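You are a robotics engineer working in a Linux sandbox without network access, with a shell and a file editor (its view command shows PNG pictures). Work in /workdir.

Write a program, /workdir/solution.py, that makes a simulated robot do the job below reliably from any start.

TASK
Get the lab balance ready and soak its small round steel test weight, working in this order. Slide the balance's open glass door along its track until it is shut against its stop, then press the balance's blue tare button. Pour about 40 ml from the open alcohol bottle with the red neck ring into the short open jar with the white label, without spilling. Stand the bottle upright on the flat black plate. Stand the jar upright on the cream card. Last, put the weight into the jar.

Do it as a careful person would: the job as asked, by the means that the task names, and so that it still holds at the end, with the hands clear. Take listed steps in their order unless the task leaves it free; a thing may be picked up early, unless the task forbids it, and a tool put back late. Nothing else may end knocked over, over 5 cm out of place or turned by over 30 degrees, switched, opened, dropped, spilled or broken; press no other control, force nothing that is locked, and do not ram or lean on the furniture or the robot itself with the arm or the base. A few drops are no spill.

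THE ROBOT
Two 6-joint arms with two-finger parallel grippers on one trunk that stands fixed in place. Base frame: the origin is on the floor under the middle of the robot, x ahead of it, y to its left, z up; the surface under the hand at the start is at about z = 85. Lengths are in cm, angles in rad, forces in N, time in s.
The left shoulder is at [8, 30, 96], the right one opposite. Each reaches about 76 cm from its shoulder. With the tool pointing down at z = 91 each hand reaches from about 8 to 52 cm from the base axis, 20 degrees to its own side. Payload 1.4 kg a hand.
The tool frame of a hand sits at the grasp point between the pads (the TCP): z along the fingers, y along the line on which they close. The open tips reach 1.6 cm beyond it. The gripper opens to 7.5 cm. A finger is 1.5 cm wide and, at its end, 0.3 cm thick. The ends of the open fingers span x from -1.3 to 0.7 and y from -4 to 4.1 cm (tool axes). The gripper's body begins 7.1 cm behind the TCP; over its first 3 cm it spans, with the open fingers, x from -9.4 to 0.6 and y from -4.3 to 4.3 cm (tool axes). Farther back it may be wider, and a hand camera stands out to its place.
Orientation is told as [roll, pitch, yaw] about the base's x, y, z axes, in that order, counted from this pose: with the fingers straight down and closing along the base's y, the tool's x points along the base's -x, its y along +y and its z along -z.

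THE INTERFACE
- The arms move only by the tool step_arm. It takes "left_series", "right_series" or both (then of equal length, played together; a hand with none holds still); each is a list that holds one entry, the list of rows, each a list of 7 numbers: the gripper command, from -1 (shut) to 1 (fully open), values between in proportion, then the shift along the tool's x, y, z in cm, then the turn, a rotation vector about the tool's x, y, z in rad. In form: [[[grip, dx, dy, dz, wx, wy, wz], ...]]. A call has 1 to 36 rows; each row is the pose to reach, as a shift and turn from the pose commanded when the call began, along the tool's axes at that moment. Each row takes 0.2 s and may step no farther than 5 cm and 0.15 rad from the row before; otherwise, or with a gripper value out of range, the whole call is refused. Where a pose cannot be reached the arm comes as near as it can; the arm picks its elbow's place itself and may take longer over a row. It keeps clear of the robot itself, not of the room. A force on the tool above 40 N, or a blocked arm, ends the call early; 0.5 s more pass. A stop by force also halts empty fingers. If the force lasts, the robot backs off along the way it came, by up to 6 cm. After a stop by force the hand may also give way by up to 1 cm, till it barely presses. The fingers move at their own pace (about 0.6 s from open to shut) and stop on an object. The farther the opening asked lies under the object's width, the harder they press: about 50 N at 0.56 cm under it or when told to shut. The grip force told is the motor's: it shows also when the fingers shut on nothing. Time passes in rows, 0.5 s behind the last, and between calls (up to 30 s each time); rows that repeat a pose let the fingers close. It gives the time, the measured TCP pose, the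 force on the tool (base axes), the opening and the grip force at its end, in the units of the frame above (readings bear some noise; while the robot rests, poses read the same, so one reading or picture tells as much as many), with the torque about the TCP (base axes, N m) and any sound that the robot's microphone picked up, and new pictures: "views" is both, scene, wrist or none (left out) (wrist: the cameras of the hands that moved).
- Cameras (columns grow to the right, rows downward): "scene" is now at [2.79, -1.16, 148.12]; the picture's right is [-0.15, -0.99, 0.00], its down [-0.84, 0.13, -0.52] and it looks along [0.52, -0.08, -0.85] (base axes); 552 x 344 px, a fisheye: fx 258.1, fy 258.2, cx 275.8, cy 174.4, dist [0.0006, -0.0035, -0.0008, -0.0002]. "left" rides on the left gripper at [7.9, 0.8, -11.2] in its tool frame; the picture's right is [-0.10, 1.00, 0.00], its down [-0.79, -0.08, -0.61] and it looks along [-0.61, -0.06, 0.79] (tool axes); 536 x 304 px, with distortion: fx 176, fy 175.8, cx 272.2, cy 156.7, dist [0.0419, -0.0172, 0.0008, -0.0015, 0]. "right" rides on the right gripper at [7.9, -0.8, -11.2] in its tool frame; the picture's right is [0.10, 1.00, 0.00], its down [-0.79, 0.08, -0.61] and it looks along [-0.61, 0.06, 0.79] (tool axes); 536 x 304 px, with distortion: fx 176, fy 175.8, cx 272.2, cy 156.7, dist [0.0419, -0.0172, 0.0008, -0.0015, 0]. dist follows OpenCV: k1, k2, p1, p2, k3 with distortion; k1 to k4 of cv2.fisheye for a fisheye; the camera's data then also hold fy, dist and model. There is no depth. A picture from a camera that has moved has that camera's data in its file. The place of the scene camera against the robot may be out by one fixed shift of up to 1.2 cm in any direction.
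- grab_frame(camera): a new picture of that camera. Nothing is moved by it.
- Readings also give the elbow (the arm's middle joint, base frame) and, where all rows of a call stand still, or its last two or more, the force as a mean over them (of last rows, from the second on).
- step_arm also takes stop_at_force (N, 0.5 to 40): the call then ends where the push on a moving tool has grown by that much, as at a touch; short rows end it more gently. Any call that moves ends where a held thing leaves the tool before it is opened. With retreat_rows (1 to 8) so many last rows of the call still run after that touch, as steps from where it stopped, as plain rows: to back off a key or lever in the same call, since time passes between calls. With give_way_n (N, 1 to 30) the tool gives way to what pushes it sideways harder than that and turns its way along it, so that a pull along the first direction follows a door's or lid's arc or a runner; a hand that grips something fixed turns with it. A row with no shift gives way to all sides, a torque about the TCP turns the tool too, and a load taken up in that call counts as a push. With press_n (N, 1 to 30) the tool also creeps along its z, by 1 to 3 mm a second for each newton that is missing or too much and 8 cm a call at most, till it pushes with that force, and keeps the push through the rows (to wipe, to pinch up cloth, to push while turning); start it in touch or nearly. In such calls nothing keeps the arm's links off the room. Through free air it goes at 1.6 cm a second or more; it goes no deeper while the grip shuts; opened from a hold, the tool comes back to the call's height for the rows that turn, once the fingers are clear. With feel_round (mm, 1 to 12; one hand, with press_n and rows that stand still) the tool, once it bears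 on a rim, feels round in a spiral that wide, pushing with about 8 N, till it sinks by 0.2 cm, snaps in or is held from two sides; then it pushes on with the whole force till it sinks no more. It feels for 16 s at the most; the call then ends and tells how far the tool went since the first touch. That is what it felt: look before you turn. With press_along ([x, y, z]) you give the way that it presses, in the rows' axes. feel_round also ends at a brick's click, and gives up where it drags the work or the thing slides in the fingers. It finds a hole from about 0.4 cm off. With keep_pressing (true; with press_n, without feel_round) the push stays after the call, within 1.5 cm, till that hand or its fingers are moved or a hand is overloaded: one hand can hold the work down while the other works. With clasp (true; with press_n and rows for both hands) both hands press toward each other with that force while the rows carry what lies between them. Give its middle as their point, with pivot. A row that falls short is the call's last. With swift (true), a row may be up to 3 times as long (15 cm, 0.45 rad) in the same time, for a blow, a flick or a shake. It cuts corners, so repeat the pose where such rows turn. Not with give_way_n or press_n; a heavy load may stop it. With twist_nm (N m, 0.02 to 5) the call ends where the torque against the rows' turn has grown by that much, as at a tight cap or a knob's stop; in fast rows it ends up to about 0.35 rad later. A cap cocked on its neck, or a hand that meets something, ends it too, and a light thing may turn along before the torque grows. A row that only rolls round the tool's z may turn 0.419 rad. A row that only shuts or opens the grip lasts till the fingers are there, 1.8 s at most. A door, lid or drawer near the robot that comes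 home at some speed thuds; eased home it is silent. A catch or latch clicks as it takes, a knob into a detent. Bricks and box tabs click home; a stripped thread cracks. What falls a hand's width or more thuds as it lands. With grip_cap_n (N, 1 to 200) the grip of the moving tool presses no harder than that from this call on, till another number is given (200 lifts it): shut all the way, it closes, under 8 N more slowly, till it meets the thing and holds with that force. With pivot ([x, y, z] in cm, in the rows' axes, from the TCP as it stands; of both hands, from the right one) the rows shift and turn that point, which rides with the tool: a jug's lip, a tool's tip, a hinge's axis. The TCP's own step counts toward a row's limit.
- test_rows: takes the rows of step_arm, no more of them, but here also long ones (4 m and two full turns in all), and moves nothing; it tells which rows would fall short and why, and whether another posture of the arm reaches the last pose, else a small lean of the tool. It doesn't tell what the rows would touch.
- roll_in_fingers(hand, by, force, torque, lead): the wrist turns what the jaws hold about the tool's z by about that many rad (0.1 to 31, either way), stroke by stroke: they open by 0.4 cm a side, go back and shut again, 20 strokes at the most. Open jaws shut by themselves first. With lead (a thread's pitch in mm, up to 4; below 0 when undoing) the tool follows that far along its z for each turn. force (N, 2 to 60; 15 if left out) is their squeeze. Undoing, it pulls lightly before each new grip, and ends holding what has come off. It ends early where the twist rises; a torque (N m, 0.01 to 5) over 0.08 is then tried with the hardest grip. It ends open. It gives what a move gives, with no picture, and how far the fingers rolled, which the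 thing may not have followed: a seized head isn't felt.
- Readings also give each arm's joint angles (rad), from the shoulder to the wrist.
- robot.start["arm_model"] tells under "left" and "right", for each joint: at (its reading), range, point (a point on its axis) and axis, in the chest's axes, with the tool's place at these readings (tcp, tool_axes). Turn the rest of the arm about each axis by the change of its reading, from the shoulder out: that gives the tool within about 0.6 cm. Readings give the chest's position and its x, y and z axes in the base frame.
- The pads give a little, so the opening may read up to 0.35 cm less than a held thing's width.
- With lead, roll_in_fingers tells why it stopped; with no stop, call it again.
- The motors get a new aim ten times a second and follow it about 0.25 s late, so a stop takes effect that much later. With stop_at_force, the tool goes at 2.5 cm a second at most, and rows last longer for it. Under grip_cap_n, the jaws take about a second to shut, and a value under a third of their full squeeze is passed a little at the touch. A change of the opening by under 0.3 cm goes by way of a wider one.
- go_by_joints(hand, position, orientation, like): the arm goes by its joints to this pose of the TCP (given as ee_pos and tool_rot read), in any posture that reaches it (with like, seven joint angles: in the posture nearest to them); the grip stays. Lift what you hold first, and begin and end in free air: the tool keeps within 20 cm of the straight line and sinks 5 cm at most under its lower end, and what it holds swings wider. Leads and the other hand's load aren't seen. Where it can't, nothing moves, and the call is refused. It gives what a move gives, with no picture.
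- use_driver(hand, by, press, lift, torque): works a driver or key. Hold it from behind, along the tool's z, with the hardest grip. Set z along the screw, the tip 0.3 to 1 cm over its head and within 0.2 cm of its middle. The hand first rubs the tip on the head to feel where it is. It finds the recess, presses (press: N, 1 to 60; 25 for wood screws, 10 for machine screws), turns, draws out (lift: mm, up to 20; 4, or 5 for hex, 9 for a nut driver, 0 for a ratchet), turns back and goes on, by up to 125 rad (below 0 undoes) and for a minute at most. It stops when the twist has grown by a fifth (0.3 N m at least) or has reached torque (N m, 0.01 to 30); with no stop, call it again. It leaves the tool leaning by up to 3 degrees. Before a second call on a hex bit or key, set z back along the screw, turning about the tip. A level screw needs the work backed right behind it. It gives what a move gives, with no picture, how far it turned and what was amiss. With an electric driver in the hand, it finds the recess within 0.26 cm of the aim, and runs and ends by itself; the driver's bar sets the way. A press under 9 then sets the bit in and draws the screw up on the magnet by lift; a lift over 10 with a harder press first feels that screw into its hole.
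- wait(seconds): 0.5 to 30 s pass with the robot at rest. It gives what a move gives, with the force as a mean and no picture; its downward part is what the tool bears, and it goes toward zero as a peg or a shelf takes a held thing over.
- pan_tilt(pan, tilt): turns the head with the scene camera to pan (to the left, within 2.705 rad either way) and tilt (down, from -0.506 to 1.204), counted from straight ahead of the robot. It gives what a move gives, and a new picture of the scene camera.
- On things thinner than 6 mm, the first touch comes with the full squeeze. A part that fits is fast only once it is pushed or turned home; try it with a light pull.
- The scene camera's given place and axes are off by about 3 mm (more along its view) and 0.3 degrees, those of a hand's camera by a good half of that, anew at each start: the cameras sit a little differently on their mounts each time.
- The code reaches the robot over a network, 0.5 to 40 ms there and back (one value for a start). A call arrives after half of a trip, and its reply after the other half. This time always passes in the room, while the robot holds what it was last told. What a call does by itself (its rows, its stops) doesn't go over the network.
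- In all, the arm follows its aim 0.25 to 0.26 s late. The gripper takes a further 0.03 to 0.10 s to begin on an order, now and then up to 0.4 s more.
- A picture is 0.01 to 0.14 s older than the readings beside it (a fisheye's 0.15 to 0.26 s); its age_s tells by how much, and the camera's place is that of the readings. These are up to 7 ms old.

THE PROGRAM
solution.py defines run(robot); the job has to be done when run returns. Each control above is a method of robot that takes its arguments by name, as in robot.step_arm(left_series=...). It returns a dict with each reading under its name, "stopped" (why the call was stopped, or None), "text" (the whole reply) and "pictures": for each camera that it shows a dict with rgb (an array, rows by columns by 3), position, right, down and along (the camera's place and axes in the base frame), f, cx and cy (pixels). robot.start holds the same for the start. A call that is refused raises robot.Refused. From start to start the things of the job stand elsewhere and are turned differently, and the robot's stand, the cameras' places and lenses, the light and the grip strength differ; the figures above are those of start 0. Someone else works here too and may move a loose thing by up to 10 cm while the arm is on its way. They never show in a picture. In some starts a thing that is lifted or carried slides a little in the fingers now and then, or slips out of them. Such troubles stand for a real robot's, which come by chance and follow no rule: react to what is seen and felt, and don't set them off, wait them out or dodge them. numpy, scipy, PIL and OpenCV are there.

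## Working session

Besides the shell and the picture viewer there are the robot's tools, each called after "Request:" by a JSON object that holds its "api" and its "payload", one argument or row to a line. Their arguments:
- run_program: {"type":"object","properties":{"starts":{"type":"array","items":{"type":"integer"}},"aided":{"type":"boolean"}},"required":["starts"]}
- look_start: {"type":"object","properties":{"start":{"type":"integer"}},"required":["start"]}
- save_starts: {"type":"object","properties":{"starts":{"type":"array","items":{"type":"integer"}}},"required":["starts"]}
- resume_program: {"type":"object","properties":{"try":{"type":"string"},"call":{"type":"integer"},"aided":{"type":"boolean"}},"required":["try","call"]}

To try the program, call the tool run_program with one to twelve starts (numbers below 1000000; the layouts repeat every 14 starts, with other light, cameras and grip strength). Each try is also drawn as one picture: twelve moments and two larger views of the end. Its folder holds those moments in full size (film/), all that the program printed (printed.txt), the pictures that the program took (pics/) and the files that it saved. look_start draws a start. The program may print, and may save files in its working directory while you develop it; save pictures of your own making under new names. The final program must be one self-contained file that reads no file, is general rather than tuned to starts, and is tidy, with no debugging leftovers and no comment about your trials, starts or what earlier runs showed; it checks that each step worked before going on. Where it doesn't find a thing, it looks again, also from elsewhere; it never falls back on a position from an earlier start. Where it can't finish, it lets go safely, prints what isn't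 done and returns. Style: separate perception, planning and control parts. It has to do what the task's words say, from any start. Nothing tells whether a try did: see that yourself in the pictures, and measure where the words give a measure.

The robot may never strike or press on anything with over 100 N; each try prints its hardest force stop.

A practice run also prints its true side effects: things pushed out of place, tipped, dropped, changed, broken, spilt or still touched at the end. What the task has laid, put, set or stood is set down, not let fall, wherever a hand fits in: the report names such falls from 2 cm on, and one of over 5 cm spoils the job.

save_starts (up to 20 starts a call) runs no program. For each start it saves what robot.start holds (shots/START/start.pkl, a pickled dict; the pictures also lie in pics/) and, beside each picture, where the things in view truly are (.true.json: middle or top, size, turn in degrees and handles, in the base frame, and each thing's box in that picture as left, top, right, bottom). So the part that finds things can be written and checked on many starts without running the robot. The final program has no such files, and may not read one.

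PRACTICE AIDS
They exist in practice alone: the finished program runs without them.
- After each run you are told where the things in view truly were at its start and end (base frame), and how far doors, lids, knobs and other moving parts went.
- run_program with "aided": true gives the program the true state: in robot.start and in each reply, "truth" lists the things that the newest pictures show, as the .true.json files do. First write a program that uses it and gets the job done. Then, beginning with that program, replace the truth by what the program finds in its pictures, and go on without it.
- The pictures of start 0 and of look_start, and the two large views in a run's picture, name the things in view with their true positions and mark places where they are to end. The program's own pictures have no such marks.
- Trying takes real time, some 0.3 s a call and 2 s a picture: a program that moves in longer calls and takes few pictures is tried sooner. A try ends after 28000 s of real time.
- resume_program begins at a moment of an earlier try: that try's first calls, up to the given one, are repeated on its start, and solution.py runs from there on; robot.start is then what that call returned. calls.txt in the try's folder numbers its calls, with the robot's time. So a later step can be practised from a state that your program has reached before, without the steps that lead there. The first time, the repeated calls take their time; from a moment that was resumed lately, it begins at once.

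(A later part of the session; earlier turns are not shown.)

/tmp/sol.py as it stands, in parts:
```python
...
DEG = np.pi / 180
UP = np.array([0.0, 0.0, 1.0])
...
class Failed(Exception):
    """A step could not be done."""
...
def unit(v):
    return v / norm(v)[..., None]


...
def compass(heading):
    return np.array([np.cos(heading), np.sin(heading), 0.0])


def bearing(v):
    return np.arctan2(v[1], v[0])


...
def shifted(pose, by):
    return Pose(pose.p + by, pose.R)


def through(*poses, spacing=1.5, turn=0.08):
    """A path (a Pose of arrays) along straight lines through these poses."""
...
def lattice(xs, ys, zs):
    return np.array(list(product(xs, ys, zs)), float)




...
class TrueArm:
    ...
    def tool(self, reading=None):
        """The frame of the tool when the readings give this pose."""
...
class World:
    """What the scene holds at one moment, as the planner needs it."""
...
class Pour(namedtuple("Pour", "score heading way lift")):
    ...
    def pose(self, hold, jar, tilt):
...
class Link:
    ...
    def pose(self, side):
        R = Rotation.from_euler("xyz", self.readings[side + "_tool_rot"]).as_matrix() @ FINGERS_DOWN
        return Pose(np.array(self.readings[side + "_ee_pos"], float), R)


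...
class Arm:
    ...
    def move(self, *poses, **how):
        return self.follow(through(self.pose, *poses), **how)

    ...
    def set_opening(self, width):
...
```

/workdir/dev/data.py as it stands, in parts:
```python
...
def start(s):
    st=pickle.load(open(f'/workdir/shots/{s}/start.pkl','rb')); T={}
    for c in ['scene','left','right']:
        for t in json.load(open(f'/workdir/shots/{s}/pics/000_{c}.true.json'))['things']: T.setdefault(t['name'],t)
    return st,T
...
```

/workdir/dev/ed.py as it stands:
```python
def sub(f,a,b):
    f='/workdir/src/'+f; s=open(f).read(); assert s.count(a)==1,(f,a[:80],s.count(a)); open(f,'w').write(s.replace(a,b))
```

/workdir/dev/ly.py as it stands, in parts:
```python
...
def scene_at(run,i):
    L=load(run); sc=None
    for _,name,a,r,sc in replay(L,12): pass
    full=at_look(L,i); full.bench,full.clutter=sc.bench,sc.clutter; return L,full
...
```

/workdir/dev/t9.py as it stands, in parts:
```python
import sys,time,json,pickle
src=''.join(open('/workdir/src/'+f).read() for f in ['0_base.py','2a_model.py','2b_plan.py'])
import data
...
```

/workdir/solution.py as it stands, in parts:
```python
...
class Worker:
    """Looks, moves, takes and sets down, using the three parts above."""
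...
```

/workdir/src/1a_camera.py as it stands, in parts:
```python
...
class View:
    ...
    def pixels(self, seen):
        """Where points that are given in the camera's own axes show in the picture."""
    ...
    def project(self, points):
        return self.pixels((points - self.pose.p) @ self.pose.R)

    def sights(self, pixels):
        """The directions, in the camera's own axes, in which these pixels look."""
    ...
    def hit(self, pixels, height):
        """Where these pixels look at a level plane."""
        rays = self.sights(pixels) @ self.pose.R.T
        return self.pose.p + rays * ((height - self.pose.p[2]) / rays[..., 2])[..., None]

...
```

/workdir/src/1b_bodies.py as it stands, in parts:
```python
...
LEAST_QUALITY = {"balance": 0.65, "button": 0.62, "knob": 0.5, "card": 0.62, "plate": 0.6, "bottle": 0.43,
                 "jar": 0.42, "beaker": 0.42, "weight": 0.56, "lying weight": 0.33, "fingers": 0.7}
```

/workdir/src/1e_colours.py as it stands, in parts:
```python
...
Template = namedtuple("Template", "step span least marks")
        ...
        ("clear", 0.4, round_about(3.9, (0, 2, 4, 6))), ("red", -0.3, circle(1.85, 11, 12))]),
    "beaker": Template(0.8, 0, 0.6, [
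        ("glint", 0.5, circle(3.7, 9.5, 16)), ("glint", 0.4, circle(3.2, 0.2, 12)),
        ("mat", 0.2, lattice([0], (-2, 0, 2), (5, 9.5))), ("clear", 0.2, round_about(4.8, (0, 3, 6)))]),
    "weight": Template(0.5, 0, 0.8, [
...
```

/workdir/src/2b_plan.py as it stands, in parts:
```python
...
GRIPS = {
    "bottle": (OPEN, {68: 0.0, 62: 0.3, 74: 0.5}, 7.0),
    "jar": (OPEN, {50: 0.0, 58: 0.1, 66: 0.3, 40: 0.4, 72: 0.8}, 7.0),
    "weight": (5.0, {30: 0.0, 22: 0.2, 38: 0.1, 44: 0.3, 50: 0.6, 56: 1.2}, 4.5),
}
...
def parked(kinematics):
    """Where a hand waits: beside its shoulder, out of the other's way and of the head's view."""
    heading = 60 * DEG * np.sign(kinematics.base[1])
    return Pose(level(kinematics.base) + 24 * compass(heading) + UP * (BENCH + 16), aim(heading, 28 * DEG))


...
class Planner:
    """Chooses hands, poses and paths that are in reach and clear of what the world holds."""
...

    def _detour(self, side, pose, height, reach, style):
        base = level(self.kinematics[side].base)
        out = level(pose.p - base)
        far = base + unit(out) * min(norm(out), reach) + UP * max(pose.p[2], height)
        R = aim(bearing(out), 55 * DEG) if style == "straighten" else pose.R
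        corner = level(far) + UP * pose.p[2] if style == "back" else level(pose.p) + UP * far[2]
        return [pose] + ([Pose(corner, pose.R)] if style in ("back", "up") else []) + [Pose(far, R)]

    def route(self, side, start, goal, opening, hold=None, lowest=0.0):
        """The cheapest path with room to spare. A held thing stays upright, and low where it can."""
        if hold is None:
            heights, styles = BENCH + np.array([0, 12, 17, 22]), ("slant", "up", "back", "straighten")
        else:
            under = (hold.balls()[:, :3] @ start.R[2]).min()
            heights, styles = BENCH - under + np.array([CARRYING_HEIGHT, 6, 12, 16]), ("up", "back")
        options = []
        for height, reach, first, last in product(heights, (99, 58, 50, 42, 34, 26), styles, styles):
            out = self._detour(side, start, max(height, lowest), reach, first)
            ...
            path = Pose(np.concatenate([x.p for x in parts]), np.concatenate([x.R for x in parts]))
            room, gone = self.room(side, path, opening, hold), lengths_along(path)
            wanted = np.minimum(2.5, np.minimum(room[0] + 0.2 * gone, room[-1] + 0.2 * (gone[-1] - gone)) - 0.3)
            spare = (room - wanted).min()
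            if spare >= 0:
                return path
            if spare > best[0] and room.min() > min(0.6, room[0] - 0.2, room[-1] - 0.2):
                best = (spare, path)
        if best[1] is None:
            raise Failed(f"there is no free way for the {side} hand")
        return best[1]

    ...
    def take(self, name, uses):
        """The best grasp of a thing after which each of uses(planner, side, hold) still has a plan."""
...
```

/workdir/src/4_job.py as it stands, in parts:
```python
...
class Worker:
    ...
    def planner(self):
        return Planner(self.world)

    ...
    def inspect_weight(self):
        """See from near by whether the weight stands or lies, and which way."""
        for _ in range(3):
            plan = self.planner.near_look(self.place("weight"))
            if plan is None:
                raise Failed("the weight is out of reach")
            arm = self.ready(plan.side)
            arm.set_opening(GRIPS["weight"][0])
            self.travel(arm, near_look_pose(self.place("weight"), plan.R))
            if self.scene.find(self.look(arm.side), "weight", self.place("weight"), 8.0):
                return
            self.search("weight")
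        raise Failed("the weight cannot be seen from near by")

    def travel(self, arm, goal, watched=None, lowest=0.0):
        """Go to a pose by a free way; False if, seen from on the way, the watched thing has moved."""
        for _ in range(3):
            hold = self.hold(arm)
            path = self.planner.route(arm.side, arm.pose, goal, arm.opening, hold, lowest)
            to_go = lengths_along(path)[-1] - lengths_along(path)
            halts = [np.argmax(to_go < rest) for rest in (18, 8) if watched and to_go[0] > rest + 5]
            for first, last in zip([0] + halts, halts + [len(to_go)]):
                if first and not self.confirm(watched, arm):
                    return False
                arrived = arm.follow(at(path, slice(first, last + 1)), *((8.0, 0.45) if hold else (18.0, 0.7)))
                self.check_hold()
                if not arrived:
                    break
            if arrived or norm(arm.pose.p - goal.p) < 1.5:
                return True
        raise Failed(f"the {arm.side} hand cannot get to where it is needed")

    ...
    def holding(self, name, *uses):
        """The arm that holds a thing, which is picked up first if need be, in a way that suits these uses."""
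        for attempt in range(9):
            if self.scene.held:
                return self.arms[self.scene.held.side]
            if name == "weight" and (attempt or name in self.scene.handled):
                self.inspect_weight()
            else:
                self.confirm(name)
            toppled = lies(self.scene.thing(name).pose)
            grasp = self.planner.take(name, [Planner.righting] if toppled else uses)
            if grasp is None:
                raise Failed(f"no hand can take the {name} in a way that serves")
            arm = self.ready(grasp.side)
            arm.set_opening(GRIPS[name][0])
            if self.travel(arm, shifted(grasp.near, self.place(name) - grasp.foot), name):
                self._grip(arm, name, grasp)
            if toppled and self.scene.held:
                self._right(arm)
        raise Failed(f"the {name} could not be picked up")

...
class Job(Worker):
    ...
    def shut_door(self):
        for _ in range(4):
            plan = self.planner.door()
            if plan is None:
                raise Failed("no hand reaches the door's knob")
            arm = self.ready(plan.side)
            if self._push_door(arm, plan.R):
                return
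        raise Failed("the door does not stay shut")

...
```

View /tmp/v1.png

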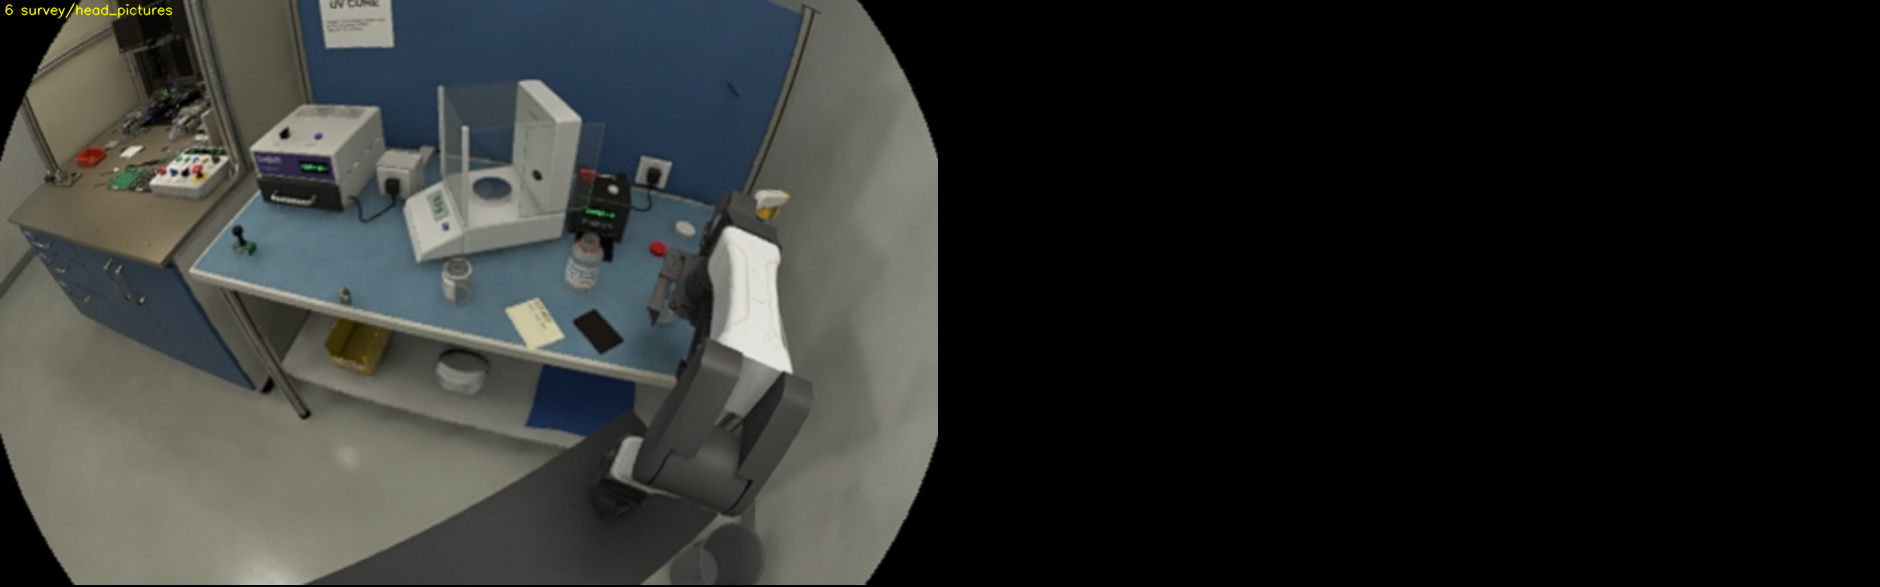

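```bash
cd /workdir/dev; export MALLOC_TRIM_THRESHOLD_=1000000000 MALLOC_MMAP_THRESHOLD_=1000000000; cat > e1.py <<'E'
from ed import sub
sub('1e_colours.py','''    "beaker": Template(0.8, 0, 0.6, [''','''    "beaker": Template(0.8, 0, 0.75, [''')
sub('1e_colours.py','''("mat", 0.2, lattice([0], (-2, 0, 2), (5, 9.5)))''','''("mat", 0.4, lattice([0], (-2, 0, 2), (5, 9.5)))''')
sub('1b_bodies.py','"beaker": 0.42','"beaker": 0.48')
sub('2b_plan.py','''    def _detour(self''','''    def escape(self, side, start, opening, hold=None):
        """The end of the short straight move, backward or upward, that gains most room."""
        def worth(end):
            room = self.room(side, through(start, end, spacing=1.5), opening, hold)
            return room.min() + 0.3 * min(room[-1], 4)

        back = bearing(-start.R[:, 2])
        return max((shifted(start, 6 * unit(compass(back + turn * DEG) + rise * UP))
                    for rise, turn in product((0.2, 0.8, 5), (0, -35, 35, -70, 70))), key=worth)

    def _detour(self''')
sub('2b_plan.py','''"""The cheapest path with room to spare. A held thing stays upright, and low where it can."""''','''"""The cheapest path with room to spare, or None. A held thing stays upright, and low where it can."""''')
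sub('2b_plan.py','''        if best[1] is None:
            raise Failed(f"there is no free way for the {side} hand")
        return best[1]''','''        return best[1]''')
sub('4_job.py','''        for _ in range(3):
            hold = self.hold(arm)
            path = self.planner.route(arm.side, arm.pose, goal, arm.opening, hold, lowest)
''','''        for _ in range(4):
            hold = self.hold(arm)
            path = self.planner.route(arm.side, arm.pose, goal, arm.opening, hold, lowest)
            if path is None:
                arm.move(self.planner.escape(arm.side, arm.pose, arm.opening, hold), speed=6.0)
                continue
''')
sub('4_job.py','''    def travel(self, arm''','''    def open_hand(self, arm, width):
        """Set the empty fingers to a width, drawing them back first if they would have little room."""
        if self.planner.room(arm.side, through(arm.pose, arm.pose), width).min() < 2 and width > arm.opening + 0.5:
            arm.move(self.planner.escape(arm.side, arm.pose, arm.opening), speed=8.0)
        arm.set_opening(width)

    def travel(self, arm''')
sub('4_job.py','''            arm.set_opening(GRIPS["weight"][0])
            self.travel(arm, near''','''            self.open_hand(arm, GRIPS["weight"][0])
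            self.travel(arm, near''')
sub('4_job.py','''            arm.set_opening(GRIPS[name][0])
            if self.travel''','''            self.open_hand(arm, GRIPS[name][0])
            if self.travel''')
E
python e1.py; cd ..; ./build.sh dev; cd dev; cat > r13.py <<'E'
from ly import *
L,sc=scene_at('020_start13',48)
pl=Planner(World(sc)); arm=sc.arms['right']; start=arm.tool().pose; k=pl.kinematics['right']
g=pl.take('bottle',(Planner.pour,Planner.placing))
e=pl.escape('right',start,0); print(e.p-start.p, pl.room('right',through(start,e),0), pl.room('right',through(e,e),7.5))
for goal in (g.near,parked(k)):
    p=pl.route('right',e,goal,7.5); print('ok',len(p.p),pl.room('right',p,7.5))
E
python r13.py; python b1.py 020_start13 011_start13 020_start4 015_start11 013_start7 018_start9; cat ../build.sh; cat V.py | head -20
```

```text
2416 solution.py
[-3.79  4.5   1.18] [1.8  2.68 3.87 5.2  6.14] [3.98 3.98]
ok 35 [3.98 3.95 4.02 4.45 5.21 6.04 6.87 6.87 6.88 7.1  6.62 6.19 6.15 5.77 5.65 5.88 6.42 7.21 6.65 5.58 4.68 4.03 3.67 3.62 3.85 4.36 5.08 5.96 5.96 5.38 4.82 4.65 4.07 3.34 3.22]
ok 46 [ 3.98  3.95  4.02  4.45  5.21  6.04  6.87  6.87  6.9   6.92  6.61  6.31  6.14  5.81  5.76  6.09  6.76  7.61  7.16  6.45  5.99  5.8   5.87  6.2   6.53  6.13  5.99  6.1   6.43  6.96  7.66  7.81  7.82
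  8.05  8.48  9.02  9.7  10.48 11.12 11.39 11.78 12.27 12.6  12.84 12.84 12.35]
start13  ( 77,-23) 0.81 q0.31 [0.4 0.0 1.0 1.0] | ( 90,  3) 0.78 q0.29 [0.2 0.2 1.0 0.9] | ( 84,  9) 0.81 q0.35 [0.4 0.1 1.0 0.8] | ( 44,-77) 0.78 q0.34 [0.2 0.3 1.0 0.9]
start13  ( 77,-21) 0.79 q0.32 [0.4 0.0 1.0 1.0] | ( 84,  9) 0.80 q0.39 [0.4 0.1 1.0 0.8] | ( 44,-77) 0.77 q0.25 [0.2 0.3 1.0 0.7] | ( 90,  2) 0.77 q0.31 [0.2 0.2 1.0 0.9]
start4   ( 67, 42) 0.85 q0.34 [0.5 0.0 1.0 1.0] | ( 61,-19) 0.93 q0.66 [0.5 0.4 0.9 1.0] | ( 48, 71) 0.82 q0.41 [0.4 0.1 1.0 0.8] | ( 82,-18) 0.83 q0.32 [0.2 0.4 1.0 0.9]
start11  ( 67, 42) 0.83 q0.39 [0.5 0.0 1.0 1.0] | ( 60,-20) 0.84 q0.56 [0.4 0.3 0.9 0.9] | ( 47, 70) 0.80 q0.30 [0.4 0.1 1.0 0.8] | ( 81,-18) 0.80 q0.26 [0.2 0.3 1.0 1.0]
start7   ( 60,-39) 0.91 q0.62 [0.4 0.3 1.0 1.0] | ( 66, 25) 0.79 q0.40 [0.5 0.0 0.9 1.0] | ( 62, 27) 0.75 q0.30 [0.3 0.0 1.0 1.0] | ( 60, 42) 0.76 q0.25 [0.3 0.0 1.0 1.0]
start9   ( 55,-25) 0.89 q0.68 [0.4 0.3 0.9 1.0] | ( 62, 38) 0.85 q0.38 [0.5 0.0 1.0 1.0] | ( 64, 41) 0.77 q0.39 [0.3 0.2 0.9 0.9] | ( 51, 66) 0.78 q0.30 [0.2 0.2 1.0 0.9]
#!/bin/bash
# build.sh [dev [extra.py]] : concatenates src into solution.py
cd /workdir; cat $(ls src/*.py | sort) > solution.py
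if [ "$1" = dev ]; then [ -n "$2" ] && cat "$2" >> solution.py; cat dev/logwrap.py >> solution.py; fi
python3 -c "import solution" && wc -l solution.py; rm -rf __pycache__
# V.py RUN ncols scale name|- idx...   overlays of the logged estimates (name: crop round that thing)
from g1 import *
def load(run):
    d=sorted(glob.glob(f'/workdir/runs/{run}*'))[0]; L=pickle.load(open(d+'/log.pkl','rb')); last=None
    for i,(t,r,a) in enumerate(L):
        if 'left_ee_pos' in r: last=r
        r['_readings']=last if last is not r else None
        for p in (r.get('pictures') or {}).values():
            if p.get('rgb') is None: p['rgb']=cv2.imdecode(p['png'],1)
    return L
def draw(L,i,sc,name,w=420,h=460,marks=True):
    t,r,a=L[i]; k,p=list(r['pictures'].items())[0]; v=View(p); im=big(v,sc); e=r.get('est')
    if e:
        cam=Pose(*e['camera'])
        for n,q in e['things'].items():
            if marks: overlay(im,v,cam,BODIES[n],Pose(*q),sc,{True:(0,255,0),False:(0,0,255),None:(0,200,255)}[e['seen'].get(n)])
    if name!='-' and e: im=cut(im,v,v.pixels(within(cam,carried(Pose(*e['things'][name]),BODIES[name].middle))),sc,w,h)
    elif k!='scene': im=np.ascontiguousarray(im[::-1,::-1])
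    cv2.putText(im,'%d %s'%(i,t[-40:]),(4,14),0,.45,(0,255,255),1,cv2.LINE_AA); return im
if __name__=='__main__':
```

```bash
cd /workdir
./build.sh; python3 - <<'E'
import ast,re,collections
src=open('/workdir/solution.py').read(); t=ast.parse(src)
words=collections.Counter(re.findall(r'[A-Za-z_]\w*',src))
defs=[]
for n in ast.walk(t):
    if isinstance(n,(ast.FunctionDef,ast.ClassDef)): defs.append(n.name)
    if isinstance(n,ast.Name) and isinstance(n.ctx,ast.Store): defs.append(n.id)
    if isinstance(n,ast.Attribute) and isinstance(n.ctx,ast.Store): defs.append(n.attr)
    if isinstance(n,ast.arg): defs.append(n.arg)
    if isinstance(n,ast.alias): defs.append(n.asname or n.name)
c=collections.Counter(defs)
print([d for d in c if words[d]<=c[d]])
print([i+1 for i,l in enumerate(src.split('\n')) if len(l)>120])
print([l.strip() for l in src.split('\n') if '#' in l and '====' not in l])
E
cat src/0_base.py
```

```text
2306 solution.py
['run', '__init__', 'project', 'hit', '__getitem__', '__contains__', '_']
[]
['# Shapes of the things', "# The tilt at which the alcohol reaches the bottle's lip, and how much runs out with each further rad.", '# Poses and paths', '# Perception', '# How a thing rests on the bench: its pose against the spot where it is.', '# The least share of its outline that must lie on edges for a thing to count as seen.', '# A pose, and for each unknown that it depends on, the motions (turn, shift of the origin) that it causes.', '# A search pattern: its step in cm, the turns to try in degrees (0: it faces the camera), the least', '# score of a find, and (material, weight, points) for what the picture should show.', "# The readings are calibrated to give the tool's place, though not its turn, in the first posture.", "# The edges of glass and of bright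 steel tell little of a thing's size, and so of its range.", "# Much else looks like a small grey blob, so keep to the hands' reach and to what was free mat.", '# Planning', "# Sections of a finger along the tool's z: z, x of its back edge, thickness in front and at the back.", "# How each thing is taken: the opening, the leans to try with what each costs, and the approach's length.", '# The clutter also holds the room that is merely hidden, so it may be grazed as a last resort.', '# Control', '# A strained arm would spring when the fingers open.', '# The job', '# From over the mouth, it can only have fallen into the jar.']
"""Shut the balance's door, tare it, pour alcohol into the jar, stand both away and soak the weight.

The file has four parts: perception, planning, control, and the job that ties them together.
Lengths are in cm, angles in rad, forces in N and volumes in ml; places are in the base frame.
"""
from collections import namedtuple
from functools import partial
from itertools import product

import cv2
import numpy as np
from scipy import ndimage
from scipy.spatial import ConvexHull
from scipy.spatial.transform import Rotation

DEG = np.pi / 180
UP = np.array([0.0, 0.0, 1.0])
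BENCH = 85.0
SIDES = ("left", "right")


class Failed(Exception):
    """A step could not be done."""


# ======================================================================================
# Shapes of the things
# ======================================================================================

class Round:
    """A turned shape, given by (radius, height) pairs from its foot to its top."""

    def __init__(self, *profile):
        self.profile = np.array(profile, float)
        self.radius = self.profile[:, 0].max()
        self.height = self.profile[-1, 1]

    def radius_at(self, height):
        return np.interp(height, self.profile[:, 1], self.profile[:, 0])


SHAPES = {
    "bottle": Round((2.68, 0), (3.1, 0.34), (3.1, 9.55), (2.66, 10.1), (1.67, 10.9), (1.67, 12.8)),
    "jar": Round((2.5, 0), (2.8, 0.4), (2.8, 6.55), (2.5, 7.2), (2.35, 7.7), (2.35, 8.8)),
    "beaker": Round((3.5, 0), (3.5, 9.0), (3.8, 9.5)),
    "weight": Round((1.2, 0), (1.2, 2.43), (0.9, 2.59), (0.4, 2.6), (0.4, 3.1), (0.74, 3.23), (0.74, 3.47), (0.5, 3.6)),
}
FLATS = {"plate": (9.2, 6.2, 0.3), "card": (10.5, 7.4, 0.03)}
SUPPORTS = {"bottle": "plate", "jar": "card"}
LOADS = {"bottle": 1.5, "jar": 1.0, "weight": 1.0}
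WIDTHS = {"bottle": 6.2, "jar": 5.6, "weight": 1.5}
LIP_RADIUS = 1.5
MOUTH_RADIUS = 2.15
WEIGHT_HEAD, WEIGHT_MIDDLE = 3.3, 1.5
# The tilt at which the alcohol reaches the bottle's lip, and how much runs out with each further rad.
FIRST_DROP, POURED_PER_TILT = 76.6 * DEG, 7.8 / DEG
AMOUNT = 40.0


class Balance:
    """The balance at a place. Its own axes point to its front, out of its door, and up."""

    BUTTON = np.array([9.37, 6.02, 6.2])
    PANEL_NORMAL = np.array([0.38, 0.0, 0.925])
    KNOB_SHUT = np.array([3.0, 11.9, 19.7])
    TRACK = 10.8

    def __init__(self, x, y, yaw, gap=TRACK):
        self.origin = np.array([x, y, BENCH])
        self.yaw = yaw
        self.axes = rot(UP * yaw)
        self.gap = gap

    def place(self, local):
        return self.origin + np.asarray(local) @ self.axes.T

    def local(self, points):
        return (points - self.origin) @ self.axes

    def knob(self, gap=None):
        return self.place(self.KNOB_SHUT - [self.gap if gap is None else gap, 0, 0])


# ======================================================================================
# Poses and paths
# ======================================================================================

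Pose = namedtuple("Pose", "p R")
FINGERS_DOWN = np.diag([-1.0, 1.0, -1.0])


def norm(v):
    return np.linalg.norm(v, axis=-1)


def unit(v):
    return v / norm(v)[..., None]


def level(v):
    """The horizontal part of a vector."""
    return v * np.array([1.0, 1.0, 0.0])


def compass(heading):
    return np.array([np.cos(heading), np.sin(heading), 0.0])


def bearing(v):
    return np.arctan2(v[1], v[0])


def wrap(angle):
    return (angle + np.pi) % (2 * np.pi) - np.pi


def rot(vector):
    return Rotation.from_rotvec(vector).as_matrix()


def rotvec(matrix):
    return Rotation.from_matrix(matrix).as_rotvec()


def swing(a, b):
    """The least rotation that takes the direction a to the direction b."""
    axis = np.cross(a, b)
    return rot(axis / max(norm(axis), 1e-9) * np.arctan2(norm(axis), a @ b))


def aim(heading, lean, roll=0.0):
    """Tool axes with the fingers raised from straight down by lean, toward heading, and rolled."""
    return rot(UP * heading) @ rot([0, -lean, 0]) @ FINGERS_DOWN @ rot(UP * roll)


def carried(pose, local):
    """Points that are given in a pose's own axes, in the base frame."""
    return pose.p + local @ pose.R.T


def within(pose, points):
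    """Points of the base frame in a pose's own axes."""
    return (points - pose.p) @ pose.R


def joined(outer, inner):
    return Pose(carried(outer, inner.p), outer.R @ inner.R)


def relative(outer, pose):
    return Pose(within(outer, pose.p), outer.R.T @ pose.R)


def shifted(pose, by):
    return Pose(pose.p + by, pose.R)


def through(*poses, spacing=1.5, turn=0.08):
    """A path (a Pose of arrays) along straight lines through these poses."""
    points, axes = [poses[0].p[None]], [poses[0].R[None]]
    for a, b in zip(poses, poses[1:]):
        w = rotvec(b.R @ a.R.T)
        count = int(max(1, np.ceil(norm(b.p - a.p) / spacing), np.ceil(norm(w) / turn)))
        s = np.arange(1, count + 1)[:, None] / count
        points.append(a.p + s * (b.p - a.p))
        axes.append(rot(s * w) @ a.R)
    return Pose(np.concatenate(points), np.concatenate(axes))


def between(a, b, share):
    return Pose(a.p + share * (b.p - a.p), b.R)


def blended(start, path):
    """A path bent so that it begins at start."""
    rest = np.linspace(1, 0, len(path.p))[:, None] ** 2
    return Pose(path.p + rest * (start.p - path.p[0]), rot(rest * rotvec(start.R @ path.R[0].T)) @ path.R)


def at(path, index):
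    return Pose(path.p[index], path.R[index])


def lies(thing):
    """Whether a thing with this pose is on its side."""
    return thing.R[2, 2] < 0.5


def lengths_along(path):
    return np.r_[0, np.cumsum(norm(np.diff(path.p, axis=0)))]


def circle(radius, height, count=24):
    a = np.arange(count) * 2 * np.pi / count
    return np.stack([radius * np.cos(a), radius * np.sin(a), np.full(count, height)], -1)


def lattice(xs, ys, zs):
    return np.array(list(product(xs, ys, zs)), float)
```

```bash
cd /workdir; grep -n "project\b\|hit\b" src/*.py | cut -c1-170; cat src/1a_camera.py; grep -rn "\.project(\|\.hit(" dev/*.py | cut -c1-80 | head -20
```

```text
src/1a_camera.py:33:    def project(self, points):
src/1a_camera.py:45:    def hit(self, pixels, height):


# ======================================================================================
# Perception
# ======================================================================================

class View:
    """A picture with the lens and the pose of the camera that took it."""

    def __init__(self, picture):
        self.rgb = np.ascontiguousarray(picture["rgb"])
        self.size = np.array(self.rgb.shape[1::-1])
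        axes = np.array([picture["right"], picture["down"], picture["along"]], float).T
        self.pose = Pose(np.array(picture["position"], float), rot(rotvec(axes)))
        self.focal = np.array([picture["f"], picture.get("fy", picture["f"])])
        self.centre = np.array([picture["cx"], picture["cy"]])
        self.lens = np.array(picture["dist"], float)
        self.fisheye = picture["model"] == "fisheye"

    def pixels(self, seen):
        """Where points that are given in the camera's own axes show in the picture."""
        x, y, z, k = seen[..., 0], seen[..., 1], seen[..., 2], self.lens
        if self.fisheye:
            r = np.hypot(x, y) + 1e-9
            angle = np.arctan2(r, z)
            gain = angle * np.polyval([k[3], k[2], k[1], k[0], 1], angle ** 2) / r
            return np.stack([x * gain, y * gain], -1) * self.focal + self.centre
        x, y = x / np.maximum(z, 0.01), y / np.maximum(z, 0.01)
        r2 = np.minimum(x * x + y * y, 3.6)
        gain = np.polyval([k[4], k[1], k[0], 1], r2) + 2 * np.clip(k[2] * y + k[3] * x, -0.02, 0.02)
        return np.stack([x * gain + k[3] * r2, y * gain + k[2] * r2], -1) * self.focal + self.centre

    def project(self, points):
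        return self.pixels((points - self.pose.p) @ self.pose.R)

    def sights(self, pixels):
        """The directions, in the camera's own axes, in which these pixels look."""
        flat = ((np.asarray(pixels, float) - self.centre) / self.focal).reshape(-1, 1, 2)
        if self.fisheye:
            flat = cv2.fisheye.undistortPoints(flat, np.eye(3), self.lens)
        else:
            flat = cv2.undistortPointsIter(flat, np.eye(3), self.lens, None, None, (3, 20, 1e-6))
        return unit(np.c_[flat.reshape(-1, 2), np.ones(len(flat))]).reshape(np.shape(pixels)[:-1] + (3,))

    def hit(self, pixels, height):
        """Where these pixels look at a level plane."""
        rays = self.sights(pixels) @ self.pose.R.T
        return self.pose.p + rays * ((height - self.pose.p[2]) / rays[..., 2])[..., None]

    def shows(self, pixels, margin=2):
        return ((pixels >= margin) & (pixels <= self.size - 1 - margin)).all(-1)
dev/g11.py:6:    g=np.array([(x,y,85.) for x in range(30,76) for y in range(-45,
dev/g11.py:10:    f=lambda P:np.median(sample(F,v.project(np.array(P,float).resh
dev/ov.py:31:        if ok: cv2.polylines(im,[(((cam.project(P)+.5)*sc-.5)*16).a
dev/t3.py:4:    X,Y=np.meshgrid(xs,ys); uv=c.project(fn(X,Y)).astype(np.float32)
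dev/v1.py:13:        uv=view.project(tool.p+P@tool.R.T)
dev/v2.py:10:        uv=(((view.project(P)+.5)*sc-.5)*16).clip(-1e5,1e5).astype(
dev/v2.py:30:            v=View(p); c=v.project(b.origin+UP*14).astype(int)
```

```bash
cd /workdir/dev; python - <<'E'
from ed import sub
sub('1a_camera.py','''    def project(self, points):
        return self.pixels((points - self.pose.p) @ self.pose.R)

''','')
sub('1a_camera.py','''    def hit(self, pixels, height):
        """Where these pixels look at a level plane."""
        rays = self.sights(pixels) @ self.pose.R.T
        return self.pose.p + rays * ((height - self.pose.p[2]) / rays[..., 2])[..., None]

''','')
E
cd ..; ./build.sh dev; df -h /workdir | tail -1
```

```text
2408 solution.py
/dev/vda        252G  2.5G   79G   4% /
```

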